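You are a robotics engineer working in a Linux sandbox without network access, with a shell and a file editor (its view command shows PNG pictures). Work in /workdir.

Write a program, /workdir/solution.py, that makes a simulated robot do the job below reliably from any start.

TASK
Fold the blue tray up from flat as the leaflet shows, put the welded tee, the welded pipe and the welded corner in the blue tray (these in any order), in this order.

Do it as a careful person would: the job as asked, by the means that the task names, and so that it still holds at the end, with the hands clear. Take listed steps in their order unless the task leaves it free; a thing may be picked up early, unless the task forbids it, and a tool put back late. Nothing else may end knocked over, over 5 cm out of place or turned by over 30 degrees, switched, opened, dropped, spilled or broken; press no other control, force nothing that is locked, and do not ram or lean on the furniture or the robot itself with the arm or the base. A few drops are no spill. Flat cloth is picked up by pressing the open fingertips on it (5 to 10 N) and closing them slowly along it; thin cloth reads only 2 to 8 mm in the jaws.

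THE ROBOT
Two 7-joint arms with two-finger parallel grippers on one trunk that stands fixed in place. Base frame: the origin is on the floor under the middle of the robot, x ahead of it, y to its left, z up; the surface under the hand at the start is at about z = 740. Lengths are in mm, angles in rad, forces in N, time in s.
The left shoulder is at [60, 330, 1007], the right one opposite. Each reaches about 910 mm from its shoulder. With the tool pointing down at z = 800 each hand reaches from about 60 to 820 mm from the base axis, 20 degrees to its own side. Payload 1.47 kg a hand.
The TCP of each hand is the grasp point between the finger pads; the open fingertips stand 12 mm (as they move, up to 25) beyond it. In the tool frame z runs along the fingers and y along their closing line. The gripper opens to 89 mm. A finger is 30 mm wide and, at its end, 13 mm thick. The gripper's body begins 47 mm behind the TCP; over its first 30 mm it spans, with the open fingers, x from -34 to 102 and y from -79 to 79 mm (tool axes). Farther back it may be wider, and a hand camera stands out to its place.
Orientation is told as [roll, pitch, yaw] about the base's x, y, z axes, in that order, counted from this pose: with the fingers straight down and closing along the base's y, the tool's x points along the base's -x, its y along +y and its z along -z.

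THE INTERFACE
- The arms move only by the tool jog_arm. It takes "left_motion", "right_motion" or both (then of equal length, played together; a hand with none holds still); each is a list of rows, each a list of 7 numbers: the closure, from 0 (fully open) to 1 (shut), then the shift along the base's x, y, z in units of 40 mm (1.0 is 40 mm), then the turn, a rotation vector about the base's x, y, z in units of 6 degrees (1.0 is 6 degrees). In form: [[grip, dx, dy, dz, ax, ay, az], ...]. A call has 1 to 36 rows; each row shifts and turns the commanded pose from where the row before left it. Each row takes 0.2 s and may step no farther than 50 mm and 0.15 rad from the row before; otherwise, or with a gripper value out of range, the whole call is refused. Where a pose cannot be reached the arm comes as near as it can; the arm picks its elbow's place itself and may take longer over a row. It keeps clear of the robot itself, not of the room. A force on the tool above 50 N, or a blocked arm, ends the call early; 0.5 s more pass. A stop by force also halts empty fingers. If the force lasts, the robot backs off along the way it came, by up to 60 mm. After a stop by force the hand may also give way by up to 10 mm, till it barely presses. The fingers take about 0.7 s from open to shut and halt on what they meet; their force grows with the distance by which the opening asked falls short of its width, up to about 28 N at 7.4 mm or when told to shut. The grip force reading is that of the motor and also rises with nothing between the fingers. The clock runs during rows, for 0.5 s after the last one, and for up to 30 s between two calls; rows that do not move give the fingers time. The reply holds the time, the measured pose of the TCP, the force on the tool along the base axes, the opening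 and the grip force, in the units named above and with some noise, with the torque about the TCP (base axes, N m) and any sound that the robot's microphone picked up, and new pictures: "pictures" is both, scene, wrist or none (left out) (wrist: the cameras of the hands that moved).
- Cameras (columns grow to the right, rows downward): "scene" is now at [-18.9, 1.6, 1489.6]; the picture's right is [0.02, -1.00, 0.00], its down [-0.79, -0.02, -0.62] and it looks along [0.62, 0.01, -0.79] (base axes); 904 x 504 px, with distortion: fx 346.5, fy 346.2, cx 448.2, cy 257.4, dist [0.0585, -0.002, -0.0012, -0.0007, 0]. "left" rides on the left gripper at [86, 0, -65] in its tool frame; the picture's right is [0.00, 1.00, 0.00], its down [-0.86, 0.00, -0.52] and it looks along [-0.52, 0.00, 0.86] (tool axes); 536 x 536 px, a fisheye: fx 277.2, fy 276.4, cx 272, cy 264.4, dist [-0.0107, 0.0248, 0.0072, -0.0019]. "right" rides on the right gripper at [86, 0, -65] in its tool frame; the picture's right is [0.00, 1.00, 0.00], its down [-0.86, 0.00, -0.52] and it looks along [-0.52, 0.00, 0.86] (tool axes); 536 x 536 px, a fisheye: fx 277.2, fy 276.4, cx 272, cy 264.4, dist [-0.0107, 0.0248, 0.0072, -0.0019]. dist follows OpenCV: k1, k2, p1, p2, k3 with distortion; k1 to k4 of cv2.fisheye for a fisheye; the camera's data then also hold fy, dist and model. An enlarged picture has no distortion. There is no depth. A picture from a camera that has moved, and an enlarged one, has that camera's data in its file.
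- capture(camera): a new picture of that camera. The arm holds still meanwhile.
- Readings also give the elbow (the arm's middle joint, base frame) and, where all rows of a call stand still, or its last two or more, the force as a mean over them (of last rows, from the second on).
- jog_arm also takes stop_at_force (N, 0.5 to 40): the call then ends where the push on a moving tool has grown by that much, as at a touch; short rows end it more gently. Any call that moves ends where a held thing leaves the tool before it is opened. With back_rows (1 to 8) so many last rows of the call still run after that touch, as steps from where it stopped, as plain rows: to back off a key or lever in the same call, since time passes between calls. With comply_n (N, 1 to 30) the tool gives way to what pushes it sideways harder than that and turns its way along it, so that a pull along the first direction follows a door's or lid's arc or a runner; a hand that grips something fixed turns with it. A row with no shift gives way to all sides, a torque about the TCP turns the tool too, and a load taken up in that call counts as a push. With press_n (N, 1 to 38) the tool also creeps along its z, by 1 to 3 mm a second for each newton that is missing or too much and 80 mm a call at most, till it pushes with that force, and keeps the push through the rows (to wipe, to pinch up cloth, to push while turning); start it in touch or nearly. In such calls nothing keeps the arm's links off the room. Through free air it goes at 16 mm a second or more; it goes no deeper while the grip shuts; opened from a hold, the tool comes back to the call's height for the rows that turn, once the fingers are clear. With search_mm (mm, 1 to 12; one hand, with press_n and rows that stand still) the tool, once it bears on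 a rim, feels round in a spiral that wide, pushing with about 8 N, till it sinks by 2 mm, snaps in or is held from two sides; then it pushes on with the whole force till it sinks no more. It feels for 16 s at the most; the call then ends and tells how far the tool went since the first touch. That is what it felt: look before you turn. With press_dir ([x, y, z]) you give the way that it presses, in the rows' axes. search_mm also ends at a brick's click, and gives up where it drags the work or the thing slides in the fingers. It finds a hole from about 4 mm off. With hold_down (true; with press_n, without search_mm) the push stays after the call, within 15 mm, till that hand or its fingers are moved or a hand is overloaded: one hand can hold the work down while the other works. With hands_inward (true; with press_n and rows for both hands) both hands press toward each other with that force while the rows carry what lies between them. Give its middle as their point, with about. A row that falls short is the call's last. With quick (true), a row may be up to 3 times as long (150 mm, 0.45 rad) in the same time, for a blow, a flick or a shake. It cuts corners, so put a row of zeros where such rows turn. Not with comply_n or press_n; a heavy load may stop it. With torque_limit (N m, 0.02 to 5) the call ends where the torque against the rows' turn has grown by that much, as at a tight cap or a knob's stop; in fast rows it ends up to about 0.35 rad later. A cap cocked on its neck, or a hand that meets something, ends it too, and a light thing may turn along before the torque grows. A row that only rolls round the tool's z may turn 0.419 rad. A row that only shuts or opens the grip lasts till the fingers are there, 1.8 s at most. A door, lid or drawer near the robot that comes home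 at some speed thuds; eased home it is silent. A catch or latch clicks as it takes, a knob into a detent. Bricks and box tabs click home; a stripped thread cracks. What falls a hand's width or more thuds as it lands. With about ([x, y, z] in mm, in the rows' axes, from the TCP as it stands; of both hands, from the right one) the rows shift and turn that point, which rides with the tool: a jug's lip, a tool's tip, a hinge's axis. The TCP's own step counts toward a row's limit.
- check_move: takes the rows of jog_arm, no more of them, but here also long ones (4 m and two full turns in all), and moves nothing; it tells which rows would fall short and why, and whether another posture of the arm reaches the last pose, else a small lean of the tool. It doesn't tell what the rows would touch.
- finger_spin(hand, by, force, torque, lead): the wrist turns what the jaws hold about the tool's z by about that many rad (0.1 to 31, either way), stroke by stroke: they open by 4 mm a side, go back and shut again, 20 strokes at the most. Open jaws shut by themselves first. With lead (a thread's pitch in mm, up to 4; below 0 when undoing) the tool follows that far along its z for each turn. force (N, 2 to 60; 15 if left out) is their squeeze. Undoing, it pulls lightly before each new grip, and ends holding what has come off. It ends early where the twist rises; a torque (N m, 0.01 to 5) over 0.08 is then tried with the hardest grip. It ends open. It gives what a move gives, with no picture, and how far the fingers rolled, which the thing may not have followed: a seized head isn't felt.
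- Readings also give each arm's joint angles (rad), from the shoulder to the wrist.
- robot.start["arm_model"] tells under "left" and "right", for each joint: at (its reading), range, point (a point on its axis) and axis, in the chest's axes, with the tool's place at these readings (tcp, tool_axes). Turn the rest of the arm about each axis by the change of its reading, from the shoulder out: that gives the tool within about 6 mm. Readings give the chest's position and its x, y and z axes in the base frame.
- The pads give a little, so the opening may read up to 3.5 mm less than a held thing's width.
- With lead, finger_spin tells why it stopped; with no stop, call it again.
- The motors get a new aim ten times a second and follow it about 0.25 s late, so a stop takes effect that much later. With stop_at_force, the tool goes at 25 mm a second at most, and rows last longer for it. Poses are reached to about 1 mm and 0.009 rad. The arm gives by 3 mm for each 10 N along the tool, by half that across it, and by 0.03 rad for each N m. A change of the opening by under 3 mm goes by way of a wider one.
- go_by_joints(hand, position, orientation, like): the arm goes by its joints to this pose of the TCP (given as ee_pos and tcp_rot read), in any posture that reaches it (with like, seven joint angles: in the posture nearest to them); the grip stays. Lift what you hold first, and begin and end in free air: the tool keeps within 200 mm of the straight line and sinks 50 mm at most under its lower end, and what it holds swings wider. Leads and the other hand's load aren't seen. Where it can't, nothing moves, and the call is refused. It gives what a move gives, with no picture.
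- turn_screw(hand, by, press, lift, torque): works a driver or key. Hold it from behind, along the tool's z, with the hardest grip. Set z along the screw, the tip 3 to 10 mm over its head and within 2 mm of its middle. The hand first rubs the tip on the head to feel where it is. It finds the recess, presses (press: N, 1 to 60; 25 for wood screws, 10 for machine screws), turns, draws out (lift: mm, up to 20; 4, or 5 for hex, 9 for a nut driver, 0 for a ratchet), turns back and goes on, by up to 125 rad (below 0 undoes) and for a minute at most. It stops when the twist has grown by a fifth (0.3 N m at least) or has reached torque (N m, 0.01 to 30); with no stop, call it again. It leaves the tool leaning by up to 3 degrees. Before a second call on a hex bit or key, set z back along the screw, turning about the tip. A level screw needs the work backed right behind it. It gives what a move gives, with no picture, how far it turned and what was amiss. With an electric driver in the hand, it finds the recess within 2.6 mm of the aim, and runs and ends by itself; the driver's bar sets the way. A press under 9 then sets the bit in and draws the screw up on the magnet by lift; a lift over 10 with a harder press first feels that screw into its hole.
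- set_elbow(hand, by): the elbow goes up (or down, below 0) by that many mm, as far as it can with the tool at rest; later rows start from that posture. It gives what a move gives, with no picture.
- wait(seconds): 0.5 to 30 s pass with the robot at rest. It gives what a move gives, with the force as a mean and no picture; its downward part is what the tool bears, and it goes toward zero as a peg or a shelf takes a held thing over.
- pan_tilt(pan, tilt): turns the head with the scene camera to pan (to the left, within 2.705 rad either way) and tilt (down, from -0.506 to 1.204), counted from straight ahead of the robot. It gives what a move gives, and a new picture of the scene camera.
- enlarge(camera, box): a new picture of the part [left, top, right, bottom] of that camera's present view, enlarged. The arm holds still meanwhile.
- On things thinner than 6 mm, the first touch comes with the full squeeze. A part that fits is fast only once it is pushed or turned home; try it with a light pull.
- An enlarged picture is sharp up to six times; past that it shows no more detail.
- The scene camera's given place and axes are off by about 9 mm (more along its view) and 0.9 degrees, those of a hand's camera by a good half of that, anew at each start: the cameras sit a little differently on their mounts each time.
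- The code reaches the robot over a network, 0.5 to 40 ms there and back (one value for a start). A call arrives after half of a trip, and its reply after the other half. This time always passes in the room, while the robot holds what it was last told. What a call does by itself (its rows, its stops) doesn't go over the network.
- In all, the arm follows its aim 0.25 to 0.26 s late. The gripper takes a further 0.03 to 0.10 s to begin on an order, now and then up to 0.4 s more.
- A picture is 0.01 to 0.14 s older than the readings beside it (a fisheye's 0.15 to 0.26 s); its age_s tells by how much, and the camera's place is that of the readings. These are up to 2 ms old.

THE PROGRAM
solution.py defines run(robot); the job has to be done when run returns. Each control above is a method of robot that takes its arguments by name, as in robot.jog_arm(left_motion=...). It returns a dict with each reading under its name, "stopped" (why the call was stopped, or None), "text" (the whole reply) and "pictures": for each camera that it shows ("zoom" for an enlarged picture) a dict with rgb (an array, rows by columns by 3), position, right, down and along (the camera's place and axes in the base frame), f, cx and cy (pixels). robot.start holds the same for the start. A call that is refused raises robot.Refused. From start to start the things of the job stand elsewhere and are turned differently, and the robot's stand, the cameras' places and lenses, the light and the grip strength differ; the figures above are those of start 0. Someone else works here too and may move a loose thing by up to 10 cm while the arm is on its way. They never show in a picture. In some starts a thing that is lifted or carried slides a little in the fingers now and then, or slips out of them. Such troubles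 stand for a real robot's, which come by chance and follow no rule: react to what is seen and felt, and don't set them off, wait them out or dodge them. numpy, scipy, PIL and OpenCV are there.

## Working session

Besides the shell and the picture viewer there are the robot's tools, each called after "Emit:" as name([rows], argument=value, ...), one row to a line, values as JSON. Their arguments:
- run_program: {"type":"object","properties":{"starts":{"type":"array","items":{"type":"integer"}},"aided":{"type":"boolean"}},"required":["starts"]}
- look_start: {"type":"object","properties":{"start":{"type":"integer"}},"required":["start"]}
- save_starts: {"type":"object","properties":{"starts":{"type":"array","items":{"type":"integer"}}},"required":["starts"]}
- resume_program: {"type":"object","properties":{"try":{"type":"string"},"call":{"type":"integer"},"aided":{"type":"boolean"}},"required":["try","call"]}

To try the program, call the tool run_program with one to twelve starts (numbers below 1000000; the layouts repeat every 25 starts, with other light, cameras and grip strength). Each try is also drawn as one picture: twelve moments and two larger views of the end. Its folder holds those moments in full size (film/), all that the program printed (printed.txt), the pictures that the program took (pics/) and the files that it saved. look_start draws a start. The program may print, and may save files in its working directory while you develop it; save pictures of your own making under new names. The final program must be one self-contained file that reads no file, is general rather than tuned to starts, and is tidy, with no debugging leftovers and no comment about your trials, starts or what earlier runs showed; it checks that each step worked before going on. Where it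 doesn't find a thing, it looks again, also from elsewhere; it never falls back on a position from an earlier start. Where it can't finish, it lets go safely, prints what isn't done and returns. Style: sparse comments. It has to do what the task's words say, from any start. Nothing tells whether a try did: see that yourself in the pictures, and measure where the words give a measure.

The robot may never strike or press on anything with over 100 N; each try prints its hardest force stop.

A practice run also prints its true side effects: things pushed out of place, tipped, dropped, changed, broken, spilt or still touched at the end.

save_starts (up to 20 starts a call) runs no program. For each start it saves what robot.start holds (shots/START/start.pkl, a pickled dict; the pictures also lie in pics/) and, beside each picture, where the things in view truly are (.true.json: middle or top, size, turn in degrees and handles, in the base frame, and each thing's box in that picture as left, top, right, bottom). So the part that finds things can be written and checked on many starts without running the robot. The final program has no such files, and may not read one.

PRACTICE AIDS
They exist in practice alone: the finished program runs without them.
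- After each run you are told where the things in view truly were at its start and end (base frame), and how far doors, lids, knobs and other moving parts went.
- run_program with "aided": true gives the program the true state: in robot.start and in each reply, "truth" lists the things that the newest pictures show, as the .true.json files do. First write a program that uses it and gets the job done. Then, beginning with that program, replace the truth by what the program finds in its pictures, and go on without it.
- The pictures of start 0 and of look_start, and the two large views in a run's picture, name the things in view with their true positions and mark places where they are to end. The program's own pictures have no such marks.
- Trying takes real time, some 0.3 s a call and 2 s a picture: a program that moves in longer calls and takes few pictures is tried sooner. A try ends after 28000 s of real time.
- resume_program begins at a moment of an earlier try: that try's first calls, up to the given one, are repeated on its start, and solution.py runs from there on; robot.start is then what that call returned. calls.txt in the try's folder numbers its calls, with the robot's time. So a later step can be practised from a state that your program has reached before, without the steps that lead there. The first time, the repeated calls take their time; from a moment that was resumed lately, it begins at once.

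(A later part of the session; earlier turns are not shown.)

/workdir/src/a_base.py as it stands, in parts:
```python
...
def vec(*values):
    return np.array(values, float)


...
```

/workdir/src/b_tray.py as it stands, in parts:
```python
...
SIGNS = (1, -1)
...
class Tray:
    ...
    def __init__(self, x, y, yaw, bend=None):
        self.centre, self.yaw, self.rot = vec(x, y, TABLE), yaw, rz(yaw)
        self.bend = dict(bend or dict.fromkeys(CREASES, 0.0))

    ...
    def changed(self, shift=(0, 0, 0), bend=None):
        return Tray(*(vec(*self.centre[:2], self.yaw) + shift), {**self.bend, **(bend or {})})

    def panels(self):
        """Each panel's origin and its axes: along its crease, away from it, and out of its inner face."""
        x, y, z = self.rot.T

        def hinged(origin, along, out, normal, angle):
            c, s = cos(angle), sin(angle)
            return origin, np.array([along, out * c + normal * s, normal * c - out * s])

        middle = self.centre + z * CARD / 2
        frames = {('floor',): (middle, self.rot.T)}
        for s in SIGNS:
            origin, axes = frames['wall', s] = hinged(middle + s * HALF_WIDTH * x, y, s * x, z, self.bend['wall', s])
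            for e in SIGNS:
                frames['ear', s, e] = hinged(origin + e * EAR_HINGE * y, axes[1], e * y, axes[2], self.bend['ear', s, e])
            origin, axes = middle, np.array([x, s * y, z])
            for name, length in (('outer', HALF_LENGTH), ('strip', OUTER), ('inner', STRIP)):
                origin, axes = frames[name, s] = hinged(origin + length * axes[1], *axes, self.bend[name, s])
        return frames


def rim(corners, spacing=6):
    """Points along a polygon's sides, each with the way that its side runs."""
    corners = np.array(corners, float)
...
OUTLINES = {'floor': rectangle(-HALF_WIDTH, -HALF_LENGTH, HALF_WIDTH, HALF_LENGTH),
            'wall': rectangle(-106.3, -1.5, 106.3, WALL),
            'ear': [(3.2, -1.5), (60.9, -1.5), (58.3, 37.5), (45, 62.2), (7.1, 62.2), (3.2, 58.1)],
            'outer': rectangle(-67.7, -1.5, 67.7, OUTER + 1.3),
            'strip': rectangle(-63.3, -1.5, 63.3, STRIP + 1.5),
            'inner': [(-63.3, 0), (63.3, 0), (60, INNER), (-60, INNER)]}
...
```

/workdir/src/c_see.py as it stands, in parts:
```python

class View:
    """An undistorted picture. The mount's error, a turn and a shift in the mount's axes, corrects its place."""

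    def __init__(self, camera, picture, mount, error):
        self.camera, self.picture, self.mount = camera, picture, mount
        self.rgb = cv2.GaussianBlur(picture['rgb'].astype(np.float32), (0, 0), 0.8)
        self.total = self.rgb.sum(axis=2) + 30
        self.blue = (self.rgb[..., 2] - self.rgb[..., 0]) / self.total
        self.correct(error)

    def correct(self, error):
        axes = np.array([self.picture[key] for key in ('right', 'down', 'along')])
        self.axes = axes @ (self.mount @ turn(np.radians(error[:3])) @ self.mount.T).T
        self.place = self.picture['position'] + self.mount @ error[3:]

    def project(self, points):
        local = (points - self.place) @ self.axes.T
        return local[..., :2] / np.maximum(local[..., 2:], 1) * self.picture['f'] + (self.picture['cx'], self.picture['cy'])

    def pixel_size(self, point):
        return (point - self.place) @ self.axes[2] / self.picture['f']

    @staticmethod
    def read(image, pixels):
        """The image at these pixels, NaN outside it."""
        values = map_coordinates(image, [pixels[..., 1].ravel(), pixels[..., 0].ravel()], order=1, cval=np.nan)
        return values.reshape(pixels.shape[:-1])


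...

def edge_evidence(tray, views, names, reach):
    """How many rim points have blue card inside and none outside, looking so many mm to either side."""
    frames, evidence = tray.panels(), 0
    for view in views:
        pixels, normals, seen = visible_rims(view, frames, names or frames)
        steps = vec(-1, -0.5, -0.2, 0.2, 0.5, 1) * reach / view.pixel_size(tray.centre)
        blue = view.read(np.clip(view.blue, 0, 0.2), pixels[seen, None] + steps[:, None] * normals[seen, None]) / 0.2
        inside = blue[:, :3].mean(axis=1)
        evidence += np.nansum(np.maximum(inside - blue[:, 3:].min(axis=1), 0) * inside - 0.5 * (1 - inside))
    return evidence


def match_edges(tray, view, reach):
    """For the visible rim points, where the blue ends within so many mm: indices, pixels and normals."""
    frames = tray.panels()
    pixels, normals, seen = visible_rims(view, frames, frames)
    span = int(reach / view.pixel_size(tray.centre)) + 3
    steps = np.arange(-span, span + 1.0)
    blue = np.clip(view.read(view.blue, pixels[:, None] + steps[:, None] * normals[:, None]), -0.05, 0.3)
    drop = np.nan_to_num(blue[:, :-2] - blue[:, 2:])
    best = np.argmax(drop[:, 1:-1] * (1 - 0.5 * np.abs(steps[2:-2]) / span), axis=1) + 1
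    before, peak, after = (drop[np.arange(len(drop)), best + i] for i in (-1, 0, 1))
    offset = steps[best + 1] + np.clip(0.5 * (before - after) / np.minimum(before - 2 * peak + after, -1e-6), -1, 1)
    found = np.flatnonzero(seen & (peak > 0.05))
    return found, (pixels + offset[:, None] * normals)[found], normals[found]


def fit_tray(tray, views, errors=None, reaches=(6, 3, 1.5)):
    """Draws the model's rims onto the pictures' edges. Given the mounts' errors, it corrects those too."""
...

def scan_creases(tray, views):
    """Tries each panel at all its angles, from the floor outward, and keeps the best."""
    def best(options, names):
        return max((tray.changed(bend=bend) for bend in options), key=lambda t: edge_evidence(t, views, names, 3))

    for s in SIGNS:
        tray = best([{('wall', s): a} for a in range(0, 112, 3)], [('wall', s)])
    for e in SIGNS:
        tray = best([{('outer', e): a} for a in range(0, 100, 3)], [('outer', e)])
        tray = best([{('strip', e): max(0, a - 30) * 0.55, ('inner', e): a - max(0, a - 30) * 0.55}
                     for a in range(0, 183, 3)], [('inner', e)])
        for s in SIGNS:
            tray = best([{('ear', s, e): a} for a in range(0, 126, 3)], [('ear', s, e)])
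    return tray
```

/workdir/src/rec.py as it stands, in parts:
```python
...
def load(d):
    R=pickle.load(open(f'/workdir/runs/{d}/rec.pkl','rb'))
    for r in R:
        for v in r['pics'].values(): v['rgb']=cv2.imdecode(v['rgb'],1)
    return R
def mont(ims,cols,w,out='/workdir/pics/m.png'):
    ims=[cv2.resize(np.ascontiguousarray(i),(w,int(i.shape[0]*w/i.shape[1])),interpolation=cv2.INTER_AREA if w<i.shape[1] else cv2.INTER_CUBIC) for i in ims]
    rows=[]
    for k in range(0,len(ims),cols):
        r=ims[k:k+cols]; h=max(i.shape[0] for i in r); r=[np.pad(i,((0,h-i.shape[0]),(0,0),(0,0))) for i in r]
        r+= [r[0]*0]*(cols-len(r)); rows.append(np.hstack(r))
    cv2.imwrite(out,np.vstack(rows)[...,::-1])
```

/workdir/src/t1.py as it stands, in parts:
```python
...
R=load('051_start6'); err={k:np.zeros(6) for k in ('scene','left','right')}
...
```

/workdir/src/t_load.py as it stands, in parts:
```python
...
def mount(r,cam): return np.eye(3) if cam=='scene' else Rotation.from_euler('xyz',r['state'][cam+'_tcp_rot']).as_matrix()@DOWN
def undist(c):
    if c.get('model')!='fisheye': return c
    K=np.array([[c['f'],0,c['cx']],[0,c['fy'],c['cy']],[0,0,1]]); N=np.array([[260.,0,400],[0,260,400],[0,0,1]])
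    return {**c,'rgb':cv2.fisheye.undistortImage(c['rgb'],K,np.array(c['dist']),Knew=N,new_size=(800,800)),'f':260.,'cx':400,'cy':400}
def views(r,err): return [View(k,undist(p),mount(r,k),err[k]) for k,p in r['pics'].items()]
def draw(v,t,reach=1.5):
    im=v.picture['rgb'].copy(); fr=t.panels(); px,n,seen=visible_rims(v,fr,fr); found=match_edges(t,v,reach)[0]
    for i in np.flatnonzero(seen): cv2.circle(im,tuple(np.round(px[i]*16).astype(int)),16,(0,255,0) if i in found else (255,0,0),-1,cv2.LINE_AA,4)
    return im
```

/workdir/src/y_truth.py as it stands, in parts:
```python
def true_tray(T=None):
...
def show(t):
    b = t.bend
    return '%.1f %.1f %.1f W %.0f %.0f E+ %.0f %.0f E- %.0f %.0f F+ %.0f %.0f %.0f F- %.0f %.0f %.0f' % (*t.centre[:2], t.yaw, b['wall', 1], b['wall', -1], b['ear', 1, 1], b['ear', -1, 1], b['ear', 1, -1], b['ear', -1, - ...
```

```bash
cd /workdir/src; cat z_dbg.py y_truth.py x_fold.py x_run.py; cat t1.py t_load.py rec.py
```

```text
import pickle as _pk, time as _time
np.set_printoptions(precision=1, suppress=True, linewidth=200)
TRUTH = {}
RECORD = []
_init = Arms.__init__
def _init2(self, robot):
    _init(self, robot)
    if 'arm_model' not in self.state: self.state['arm_model'] = _ARM
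    _note(robot.start)
Arms.__init__ = _init2
def _note(r):
    for t in r.get('truth', []) or []: TRUTH[t['name'].replace('blue tray ', '')] = t
_call = Arms.call
def _call2(self, control, **a):
    r = _call(self, control, **a); _note(r); self.n = getattr(self, 'n', 0) + 1
    if r.get('stopped') and 'left the tool' not in r['stopped']: print('   STOP', self.n, r['stopped'][:160])
    if 'left_ee_pos' in r:
        for l in r['text'].split('\n'):
            if l and not l.startswith(('left_', 'right_', 'clock', 'chest', 'head', 'left joints', 'right joints', 'stopped in', 'stops so far')): print('  >', self.n, l[:200])
    return r
Arms.call = _call2
def record(tag, arms, pics):
    pics = {k: {**v, 'rgb': cv2.imencode('.png', v['rgb'])[1]} for k, v in pics.items()}
    RECORD.append(dict(tag=tag, pics=pics, truth=dict(TRUTH), state={k: v for k, v in arms.state.items() if k not in ('pictures', 'truth')}))
    _pk.dump(RECORD, open('rec.pkl', 'wb'))
_BOXES=[((-29,29),(-50,50),(-100,-47)),((-38,38),(-50,50),(-215,-100)),((-8,8),(-81,81),(-100,-36)),((68,104),(-16,16),(-104,-60)),((25,70),(-6,6),(-130,-90)),((-67,-30),(-22,22),(-145,-95)),((-15,15),(-14,14),(-47,24.5))]
_B=np.array(_BOXES,float)
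_P=np.vstack([np.array(np.meshgrid(*[np.linspace(a,b,max(2,int((b-a)/12)+1)) for a,b in bx])).reshape(3,-1).T for bx in _BOXES])
def _gap(a,b):
    X=((_P@a[1].T+a[0])-b[0])@b[1]
    d=np.maximum(np.maximum(_B[None,:,:,0]-X[:,None],X[:,None]-_B[None,:,:,1]),0)
    return np.linalg.norm(d,axis=2).min()
_both=Arms.both
def _both2(s,ways,step=40,swing=.14,**kw):
    p={h:list(s.aim[h]) for h in HANDS}; m={h:s.rows(h,w,step,swing)[0] for h,w in ways.items()}; worst=1e9
    for i in range(max(len(v) for v in m.values())):
        for h,v in m.items():
            if i<len(v): p[h]=[p[h][0]+40*np.array(v[i][1:4]),turn(np.radians(6*np.array(v[i][4:])))@p[h][1]]
        if np.linalg.norm(p['left'][0]-p['right'][0])<330: worst=min(worst,_gap(p['left'],p['right']))
    if worst<12: print('   !! hand gap %.0f at'%worst,getattr(s,'n',0))
    if worst<3: raise RuntimeError('hands would meet')
    return _both(s,ways,step,swing,**kw)
Arms.both=_both2
_ARM={'left': {'at': [0.68644, -0.26372, -0.24016, 1.9998, -0.06301, 1.39853, -2.67629], 'range': [[-3.05433, 3.05433], [-2.02458, 2.05949], [-3.05433, 3.05433], [-0.05236, 3.15905], [-3.05433, 3.05433], [-1.65806, 3.10669], [-3.05433, 3.05433]], 'point': [[60.0, 330.0, 0.0], [60.0, 330.0, 0.0], [0.9, 378.4, 282.9], [46.9, 356.8, 296.2], [362.6, 204.0, 313.6], [362.6, 204.0, 313.6], [430.5, 169.9, 216.6]], 'axis': [[0.0, 0.0, -1.0], [0.6337, 0.7736, 0.0], [0.2016, -0.1651, -0.9654], [0.4379, 0.8969, -0.062], [-0.8806, 0.4418, 0.1715], [0.4484, 0.8938, 0.0], [0.0, -0.0001, 1.0]], 'slides': [False, False, False, False, False, False, False], 'tcp': [430.5, 169.9, 66.8], 'tool_axes': [[-1.0, -0.0004, 0.0], [-0.0004, 1.0, 0.0001], [0.0, 0.0001, -1.0]]}, 'right': {'at': [1.4872, -0.42883, -0.88855, 2.05792, -0.3365, 1.37427, -2.4281], 'range':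 [[-3.05433, 3.05433], [-2.02458, 2.05949], [-3.05433, 3.05433], [-0.05236, 3.15905], [-3.05433, 3.05433], [-1.65806, 3.10669], [-3.05433, 3.05433]], 'point': [[60.0, -330.0, 0.0], [60.0, -330.0, 0.0], [49.8, -451.4, 266.5], [92.9, -424.8, 280.2], [374.5, -215.1, 285.6], [374.5, -215.1, 285.6], [432.2, -165.4, 188.7]], 'axis': [[0.0, 0.0, 1.0], [-0.9965, 0.0835, 0.0], [-0.0347, -0.4144, 0.9094], [-0.5693, 0.7561, 0.3228], [0.7421, 0.6416, -0.194], [-0.6542, 0.7563, -0.0012], [0.0017, -0.0001, -1.0]], 'slides': [False, False, False, False, False, False, False], 'tcp': [432.4, -165.4, 38.9], 'tool_axes': [[-1.0, 0.0003, -0.0017], [0.0003, 1.0, -0.0001], [0.0017, -0.0001, -1.0]]}}


def true_tray(T=None):
    T = T or TRUTH
    b = T['blue tray']; t = Tray(*b['centre'][:2], wrap(b['yaw'] - 90, 180))
    for n, v in T.items():
        if 'now' not in v or not n.startswith(('left', 'right', 'front', 'back')): continue
        e = 1 if n.startswith('left') else -1; s = 1 if 'back' in n else -1
        if abs(wrap(b['yaw'] + 90 - t.yaw)) > 90: e, s = -e, -s
        k = ('ear', s, e) if 'ear' in n else ('outer', e) if 'outer' in n else ('inner', e) if 'inner' in n else ('strip', e) if 'top' in n else ('wall', s)
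        t.bend[k] = v['now']
    return t
def show(t):
    b = t.bend
    return '%.1f %.1f %.1f W %.0f %.0f E+ %.0f %.0f E- %.0f %.0f F+ %.0f %.0f %.0f F- %.0f %.0f %.0f' % (*t.centre[:2], t.yaw, b['wall', 1], b['wall', -1], b['ear', 1, 1], b['ear', -1, 1], b['ear', 1, -1], b['ear', -1, -1], *[b[n, e] for e in SIGNS for n in ('outer', 'strip', 'inner')])
def project(c, P):
    M = np.array([c['right'], c['down'], c['along']])
    X = (P - c['position']) @ M.T
    d = c.get('dist'); fy = c.get('fy', c['f'])
    if c.get('model') == 'fisheye':
        r = np.hypot(X[:, 0], X[:, 1]) + 1e-9; th = np.arctan2(r, X[:, 2])
        k = th * (1 + d[0] * th**2 + d[1] * th**4 + d[2] * th**6 + d[3] * th**8) / r
        x, y = X[:, 0] * k, X[:, 1] * k
    else:
        x, y = X[:, 0] / X[:, 2], X[:, 1] / X[:, 2]
        r2 = x * x + y * y; k = 1 + d[0] * r2 + d[1] * r2**2 + d[4] * r2**3; x, y = x*k, y*k
    return np.c_[c['f'] * x + c['cx'], fy * y + c['cy']]
CAMS = {}
def rest(a, first=False):
    for h in HANDS:
        e = SIDE[h]; P, R = vec(440, 460*e, 1000), rx(-40*e) @ rz(15*e) @ DOWN
        p = a.pose(h)[0]
        if norm(p-P) < 5: continue
        if p[2] < 900: a.move(h, (vec(*p[:2], 900), None, None))
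        if not first:
            try: a.move(h, (vec(480, 300*e, 980), None, 0))
            except Trouble as x: print('rest', x)
        a.unwind(h, P, R)
        if first: print(h, np.round(a.state[h+'_joint angles'], 2).tolist())
def look(a, tag):
    rest(a, not CAMS)
    if not CAMS:
        CAMS.update(a.call('pan_tilt', pan=0, tilt=0.9)['pictures'])
        for h in HANDS: CAMS.update(a.call('capture', camera=h)['pictures'])
        record('rest', a, CAMS)
    t = true_tray(); P = np.array([t.at(x, y, z) for x in (-140, 140) for y in (-250, 250) for z in (0, 60)]); pics = {}
    for n, c in CAMS.items():
        uv = project(c, P); H, W = c['rgb'].shape[:2]; box = [*np.maximum(uv.min(0), 0), *np.minimum(uv.max(0), (W, H))]
        pics[n] = a.call('enlarge', camera=n, box=[int(v) for v in box])['pictures']['zoom']
    record(tag, a, pics); t = true_tray(); print(a.n, tag, show(t)); return t
def calib(a, t):
    for h in HANDS:
        for yaw in (10*SIDE[h], 110*SIDE[h]):
            p = t.centre + rz(yaw)@vec(-80, 0, 220)
            a.move(h, (p, rz(yaw)@DOWN, 0), *STILL*2)
            record('cal '+h, a, a.call('capture', camera=h)['pictures'])
        rest(a)

_mv = Arms.move
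WATCH = []
def _mv2(s, h, *way, **kw):
    if h not in WATCH: return _mv(s, h, *way, **kw)
    r = _mv(s, h, *way, **kw); s.call('capture', camera=h); b = true_tray(); e = SIDE[h]
    print('   ', s.n, 'z %.1f' % (s.pose(h)[0][2]-740), s.force(h), 'w', s.width(h), '%.1f %.0f %.1f |' % (b.bend['outer', e], b.bend['strip', e], b.flap(e)), ' '.join('%.0f' % b.bend[k] for k in (('ear', 1, e), ('ear', -1, e), ('wall', 1), ('wall', -1))), '| %d %d %d' % (*b.centre[:2], b.yaw))
    return r
Arms.move = _mv2
def watch(h, f, *a):
    WATCH.append(h); f(*a); WATCH.clear()
def s_carry(a, t):
    goal = vec(500, 40, 0); now = vec(*t.centre[:2], t.yaw); n = int(max(abs(t.yaw)/12, norm(goal[:2]-now[:2])/40)) + 1
    carry(a, t, [now + (goal-now)*f for f in np.linspace(0, 1, n+1)[1:]])
def s_roll1(a, t): brace_ears(a, t, 'right'); watch('left', roll_end, a, t, 'left'); lift_off(a, 'right')
def s_roll2(a, t): hold_end(a, t, 'left'); watch('right', roll_end, a, t, 'right'); let_go(a, 'left', 36)
STEPS = [('cal', calib), ('carried', s_carry), ('prised', lambda a, t: prise_walls(a, t, 0)),
  ('wall1', lambda a, t: raise_wall(a, t, 'left')), ('wall2', lambda a, t: raise_wall(a, t, 'right')),
  ('ears1', lambda a, t: fold_ears(a, t, 'left', (-1, 1))), ('ears2', lambda a, t: fold_ears(a, t, 'right', (-1, 1))),
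  ('flaps', lambda a, t: prise_flaps(a, t, 0)), ('tucked', lambda a, t: tuck_walls(a, t, 'left', SIGNS)), ('roll1', s_roll1), ('roll2', s_roll2)]
def steps(robot, first, last=None):
    a = Arms(robot); names = [n for n, _ in STEPS]
    t = look(a, 'start')
    for n, f in STEPS[names.index(first):names.index(last)+1 if last else None]:
        try: f(a, t)
        except Trouble as x:
            print('TROUBLE', x); WATCH.clear()
            for h in HANDS: a.move(h, (None, None, min(a.grip[h], .7)), (a.aim[h][0]+UP*130, None, None))
            look(a, 'trouble'); return
        t = look(a, n)
def run(robot): steps(robot, 'roll1')
exec(open('t_load.py').read())
R=load('051_start6'); err={k:np.zeros(6) for k in ('scene','left','right')}
print({k:(v if k!='rgb' else 0) for k,v in R[1]['pics']['left'].items()}); print({k:(v if k!='rgb' else 0) for k,v in R[0]['pics']['left'].items()})
V=sum([views(r,err) for r in R if r['tag'] in('start','cal left','cal right')],[])
t0=time.time(); t=Tray(562,50,11)
t=fit_tray(t,V,err,(25,16,10,6,3,1.5,1.5)); print(show(t),err,time.time()-t0)
res={}
for v in V:
    fr=t.panels(); found,px,n=match_edges(t,v,2); P=rim_points(v,fr,fr)[0][found]; g=np.sum((px-v.project(P))*n,1)*v.pixel_size(P)
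    lab=[(k[0],tuple(np.round(np.abs(s[2:]) if k[0]!='ear' else s[2:],1).tolist()),int(np.sign(s[2])) if k[0]!='floor' else 0) for k in fr for s in RIMS[k[0]]]
    for i,x in zip(found,g): res.setdefault(lab[i],[]).append(x)
    print(v.camera,len(found),np.median(g).round(2),np.median(np.abs(g)).round(2))
for k,v in res.items(): print(k,len(v),np.percentile(v,[25,50,75]))
for r in R:
    if r['tag'] in('rest','start','cal left','cal right'): continue
    t0=time.time(); W=views(r,err); tr=true_tray(r['truth'])
    t=Tray(*tr.centre[:2]+(1,-1),tr.yaw,t.bend); t=fit_tray(scan_creases(t,W),W)
    print(r['tag'],'%.1fs'%(time.time()-t0)); print('  ',show(t)); print('  ',show(tr))
mont([draw(v,t) for v in W],3,620)
from rec import *
import time
for f in ('a_base.py','b_tray.py','c_see.py','y_truth.py'): exec(open('/workdir/src/'+f).read())
np.set_printoptions(precision=2,suppress=True,linewidth=200)
def mount(r,cam): return np.eye(3) if cam=='scene' else Rotation.from_euler('xyz',r['state'][cam+'_tcp_rot']).as_matrix()@DOWN
def undist(c):
    if c.get('model')!='fisheye': return c
    K=np.array([[c['f'],0,c['cx']],[0,c['fy'],c['cy']],[0,0,1]]); N=np.array([[260.,0,400],[0,260,400],[0,0,1]])
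    return {**c,'rgb':cv2.fisheye.undistortImage(c['rgb'],K,np.array(c['dist']),Knew=N,new_size=(800,800)),'f':260.,'cx':400,'cy':400}
def views(r,err): return [View(k,undist(p),mount(r,k),err[k]) for k,p in r['pics'].items()]
def draw(v,t,reach=1.5):
    im=v.picture['rgb'].copy(); fr=t.panels(); px,n,seen=visible_rims(v,fr,fr); found=match_edges(t,v,reach)[0]
    for i in np.flatnonzero(seen): cv2.circle(im,tuple(np.round(px[i]*16).astype(int)),16,(0,255,0) if i in found else (255,0,0),-1,cv2.LINE_AA,4)
    return im
import pickle,cv2,numpy as np,glob
def load(d):
    R=pickle.load(open(f'/workdir/runs/{d}/rec.pkl','rb'))
    for r in R:
        for v in r['pics'].values(): v['rgb']=cv2.imdecode(v['rgb'],1)
    return R
def mont(ims,cols,w,out='/workdir/pics/m.png'):
    ims=[cv2.resize(np.ascontiguousarray(i),(w,int(i.shape[0]*w/i.shape[1])),interpolation=cv2.INTER_AREA if w<i.shape[1] else cv2.INTER_CUBIC) for i in ims]
    rows=[]
    for k in range(0,len(ims),cols):
        r=ims[k:k+cols]; h=max(i.shape[0] for i in r); r=[np.pad(i,((0,h-i.shape[0]),(0,0),(0,0))) for i in r]
        r+= [r[0]*0]*(cols-len(r)); rows.append(np.hstack(r))
    cv2.imwrite(out,np.vstack(rows)[...,::-1])
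```

```bash
cd /workdir/src; python3 - <<'E'
import re
s=open('c_see.py').read()
i=s.index('def edge_evidence'); j=s.index('def match_edges')
s=s[:i]+s[j:]
i=s.index('def scan_creases')
s=s[:i]+'''def silhouette(view, faces):
    mask = np.zeros(view.coarse.shape, np.uint8)
    for face in faces:
        cv2.fillConvexPoly(mask, np.int32(((view.project(face) + 0.5) * view.shrink - 0.5) * 16), 1, shift=4)
    return mask


def likeness(tray, views):
    """The blue area that the model covers, less the other area that it covers, in square mm."""
    faces = tray.faces()
    return sum(cv2.sumElems(view.coarse * silhouette(view, faces))[0] for view in views) * GRAIN ** 2


def scan_creases(tray, views):
    """Tries the panels at all their angles, one after the other. A change has to show clearly."""
    def best(options):
        scores = [likeness(tray.changed(bend=bend), views) for bend in options]
        return tray.changed(bend=options[np.argmax(scores)]) if max(scores) > likeness(tray, views) + 300 else tray

    def flap(end, outer, rest):
        strip = np.clip(0.5 * (rest - 25), 0, 90 + rest - 180 * (rest > 165))
        return {('outer', end): outer, ('strip', end): strip, ('inner', end): rest - strip}

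    for _ in range(2):
        for s in SIGNS:
            tray = best([{('wall', s): a} for a in range(0, 112, 3)])
        for e in SIGNS:
            tray = best([flap(e, a, b) for a in range(0, 91, 6) for b in range(0, 2 * a + 70, 10) if b <= 180])
        for s in SIGNS:
            for e in SIGNS:
                tray = best([{('ear', s, e): a} for a in range(0, 126, 4)])
    return tray
'''
s=s.replace('''    def __init__(self, camera, picture, mount, error):''','''    def __init__(self, camera, picture, mount, error, point):''')
s=s.replace('''        self.correct(error)

''','''        self.correct(error)
        self.shrink = self.pixel_size(point) / GRAIN
        self.coarse = cv2.resize(np.clip((self.blue - 0.1) / 0.05, -1, 1), None, None, self.shrink, self.shrink, cv2.INTER_AREA)

''',1)
s=s.replace('\n\nclass View','\n\nGRAIN = 2.0\n\n\nclass View',1)
open('c_see.py','w').write(s)
s=open('b_tray.py').read()
s=s.replace('''        return frames
''','''        return frames

    def faces(self):
        return [origin + OUTLINES[name[0]] @ axes[:2] for name, (origin, axes) in self.panels().items()]
''')
open('b_tray.py','w').write(s)
s=open('t_load.py').read()
s=s.replace("def views(r,err): return [View(k,undist(p),mount(r,k),err[k])","def views(r,err,c=(520,40,740)): return [View(k,undist(p),mount(r,k),err[k],vec(*c))")
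open('t_load.py','w').write(s)
s=open('t1.py').read()
s=s.replace("print({k:(v if k!='rgb' else 0) for k,v in R[1]['pics']['left'].items()}); print({k:(v if k!='rgb' else 0) for k,v in R[0]['pics']['left'].items()})\n","")
s=s.replace("for r in R:\n","for r in R+load('052_start6'):\n")
open('t1.py','w').write(s)
E
python3 t1.py
```

```text
556.6 55.2 9.9 W -1 1 E+ -0 -0 E- 0 -0 F+ -0 1 -0 F- 0 -1 0 {'scene': array([-0.03,  0.46,  0.41, 14.92, -0.68, -1.29]), 'left': array([-0.31,  0.58,  0.54, -4.2 ,  8.18,  8.89]), 'right': array([ 0.63, -0.18, -0.1 ,  2.1 ,  0.73, -4.32])} 10.151648759841919
scene 318 -0.01 0.12
left 296 -0.01 0.27
right 253 -0.04 0.28
left 326 -0.24 0.54
left 336 -0.15 0.34
right 308 -0.16 0.42
right 325 -0.3 0.6
('floor', (1.0, 0.0), 0) 191 [-1.47 -0.39  0.02]
('wall', (0.0, 1.0), 0) 28 [-0.32  0.03  0.6 ]
('wall', (1.0, 0.0), -1) 490 [-0.26 -0.08  0.11]
('ear', (-0.1, 1.0), -1) 167 [-0.15  0.04  0.53]
('ear', (-0.5, 0.9), -1) 112 [-0.2  -0.02  0.42]
('ear', (-1.0, 0.0), -1) 168 [-0.36 -0.15  0.01]
('ear', (0.0, -1.0), 0) 116 [-2.09 -1.43 -1.03]
('outer', (1.0, 0.0), 1) 113 [0.21 1.14 1.93]
('outer', (0.0, 1.0), 0) 169 [-1.34 -1.02 -0.33]
('outer', (1.0, 0.0), -1) 26 [-0.65 -0.23 -0.03]
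('strip', (0.0, 1.0), 0) 28 [-0.3  -0.17  0.19]
('inner', (0.1, 1.0), -1) 272 [-0.4  -0.21  0.14]
('inner', (1.0, 0.0), -1) 278 [-0.17  0.12  1.17]
('strip', (1.0, 0.0), -1) 4 [2.81 3.1  3.37]
carried 5.7s
   501.0 40.2 -0.1 W -0 1 E+ -0 0 E- 1 1 F+ 0 0 -1 F- 1 -3 2
   500.0 40.0 0.0 W 0 0 E+ 0 0 E- 0 0 F+ 0 0 -0 F- 0 -0 -0
prised 5.2s
   501.8 40.1 -0.1 W 11 12 E+ -1 0 E- 0 1 F+ 0 3 -3 F- 1 -1 -0
   501.0 40.0 0.0 W 11 11 E+ -0 -0 E- 0 -0 F+ 0 0 0 F- -0 0 0
wall 5.4s
   501.6 40.4 0.3 W 82 12 E+ -1 1 E- -1 1 F+ 0 3 -4 F- 1 0 -1
   501.0 40.0 0.0 W 83 11 E+ -1 -0 E- -1 -0 F+ -0 0 0 F- 0 0 0
wall 5.0s
   506.9 40.7 0.7 W 84 79 E+ -1 -2 E- -1 -2 F+ -3 2 4 F- -3 2 4
   504.0 40.0 1.0 W 83 81 E+ -1 -1 E- -1 -1 F+ 0 0 0 F- 0 0 0
ears 5.1s
   505.1 40.2 0.8 W 75 75 E+ 60 60 E- -1 -1 F+ -0 -1 3 F- -1 2 2
   503.0 40.0 1.0 W 75 76 E+ 60 59 E- -1 -1 F+ 0 0 0 F- 0 0 0
ears 5.0s
   503.8 40.7 0.9 W 75 77 E+ 59 59 E- 65 0 F+ -1 -2 4 F- -0 -3 4
   502.0 40.0 1.0 W 75 77 E+ 59 59 E- 65 74 F+ -0 0 0 F- -0 0 0
flaps 5.4s
   503.8 38.0 0.8 W 75 76 E+ 59 59 E- 65 1 F+ -0 -0 14 F- -0 -2 16
   502.0 38.0 1.0 W 75 77 E+ 59 59 E- 65 74 F+ 0 -0 14 F- -0 -0 13
tucked 4.8s
   503.1 37.6 0.7 W 84 80 E+ 59 59 E- 65 -0 F+ -1 2 14 F- -1 0 15
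   501.0 37.0 1.0 W 83 81 E+ 59 59 E- 65 74 F+ 0 -0 14 F- 0 -0 13
ears1 5.7s
   504.5 42.0 0.4 W 77 77 E+ 92 90 E- -1 -0 F+ -1 -1 3 F- -1 -2 4
   503.0 42.0 0.0 W 77 77 E+ 92 90 E- -1 -1 F+ 0 0 -0 F- -0 0 -0
ears2 5.4s
   503.7 42.6 0.4 W 78 77 E+ 92 90 E- 91 0 F+ -1 -1 3 F- -0 -2 3
   502.0 42.0 0.0 W 78 77 E+ 92 90 E- 92 90 F+ -0 0 -0 F- 0 0 -0
flaps 5.5s
   504.0 43.2 0.3 W 78 77 E+ 92 90 E- 91 1 F+ -0 1 14 F- 0 0 13
   502.0 43.0 0.0 W 78 77 E+ 91 90 E- 91 89 F+ 0 -0 14 F- -0 -0 13
tucked 5.5s
   503.5 41.9 0.2 W 84 81 E+ 92 91 E- 88 -0 F+ -1 2 14 F- -0 1 13
   501.0 42.0 0.0 W 84 82 E+ 91 90 E- 88 88 F+ 0 -0 14 F- 0 -0 13
roll1 4.9s
   504.5 41.2 0.0 W 85 80 E+ 93 89 E- 91 -0 F+ 52 41 73 F- -1 3 13
   502.0 41.0 0.0 W 84 82 E+ 90 90 E- 90 90 F+ 52 40 72 F- 1 -0 13
```

```bash
cd /workdir/src; cat > t2.py <<'E'
exec(open('t_load.py').read())
err={'scene': vec(-0.03,  0.46,  0.41, 14.92, -0.68, -1.29), 'left': vec(-0.31,  0.58,  0.54, -4.2 ,  8.18,  8.89), 'right': vec( 0.63, -0.18, -0.1 ,  2.1 ,  0.73, -4.32)}
r=[r for r in load('052_start6') if r['tag']=='tucked'][0]
W=views(r,err); tr=true_tray(r['truth']); print(r['truth']['blue tray'])
t=fit_tray(tr,W); print(show(t)); print(show(tr))
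mont([draw(v,t) for v in W],2,900)
for v in W: print(v.picture['rgb'].shape, v.pixel_size(t.centre))
E
python3 t2.py
```

```text
{'name': 'blue tray', 'centre': [501.0, 42.0, 741.0], 'size': [216.0, 133.0, 3.0], 'yaw': -90.0, 'tilt': 0, 'foot_top_z': [740.0, 743.0]}
503.4 41.9 0.1 W 84 81 E+ 92 91 E- 88 89 F+ -1 2 15 F- -0 1 13
501.0 42.0 0.0 W 84 82 E+ 91 90 E- 88 88 F+ 0 -0 14 F- 0 -0 13
(506, 904, 3) 0.6434978421400966
(536, 536, 3) 0.9766327819822227
(536, 536, 3) 0.962885576790176
```

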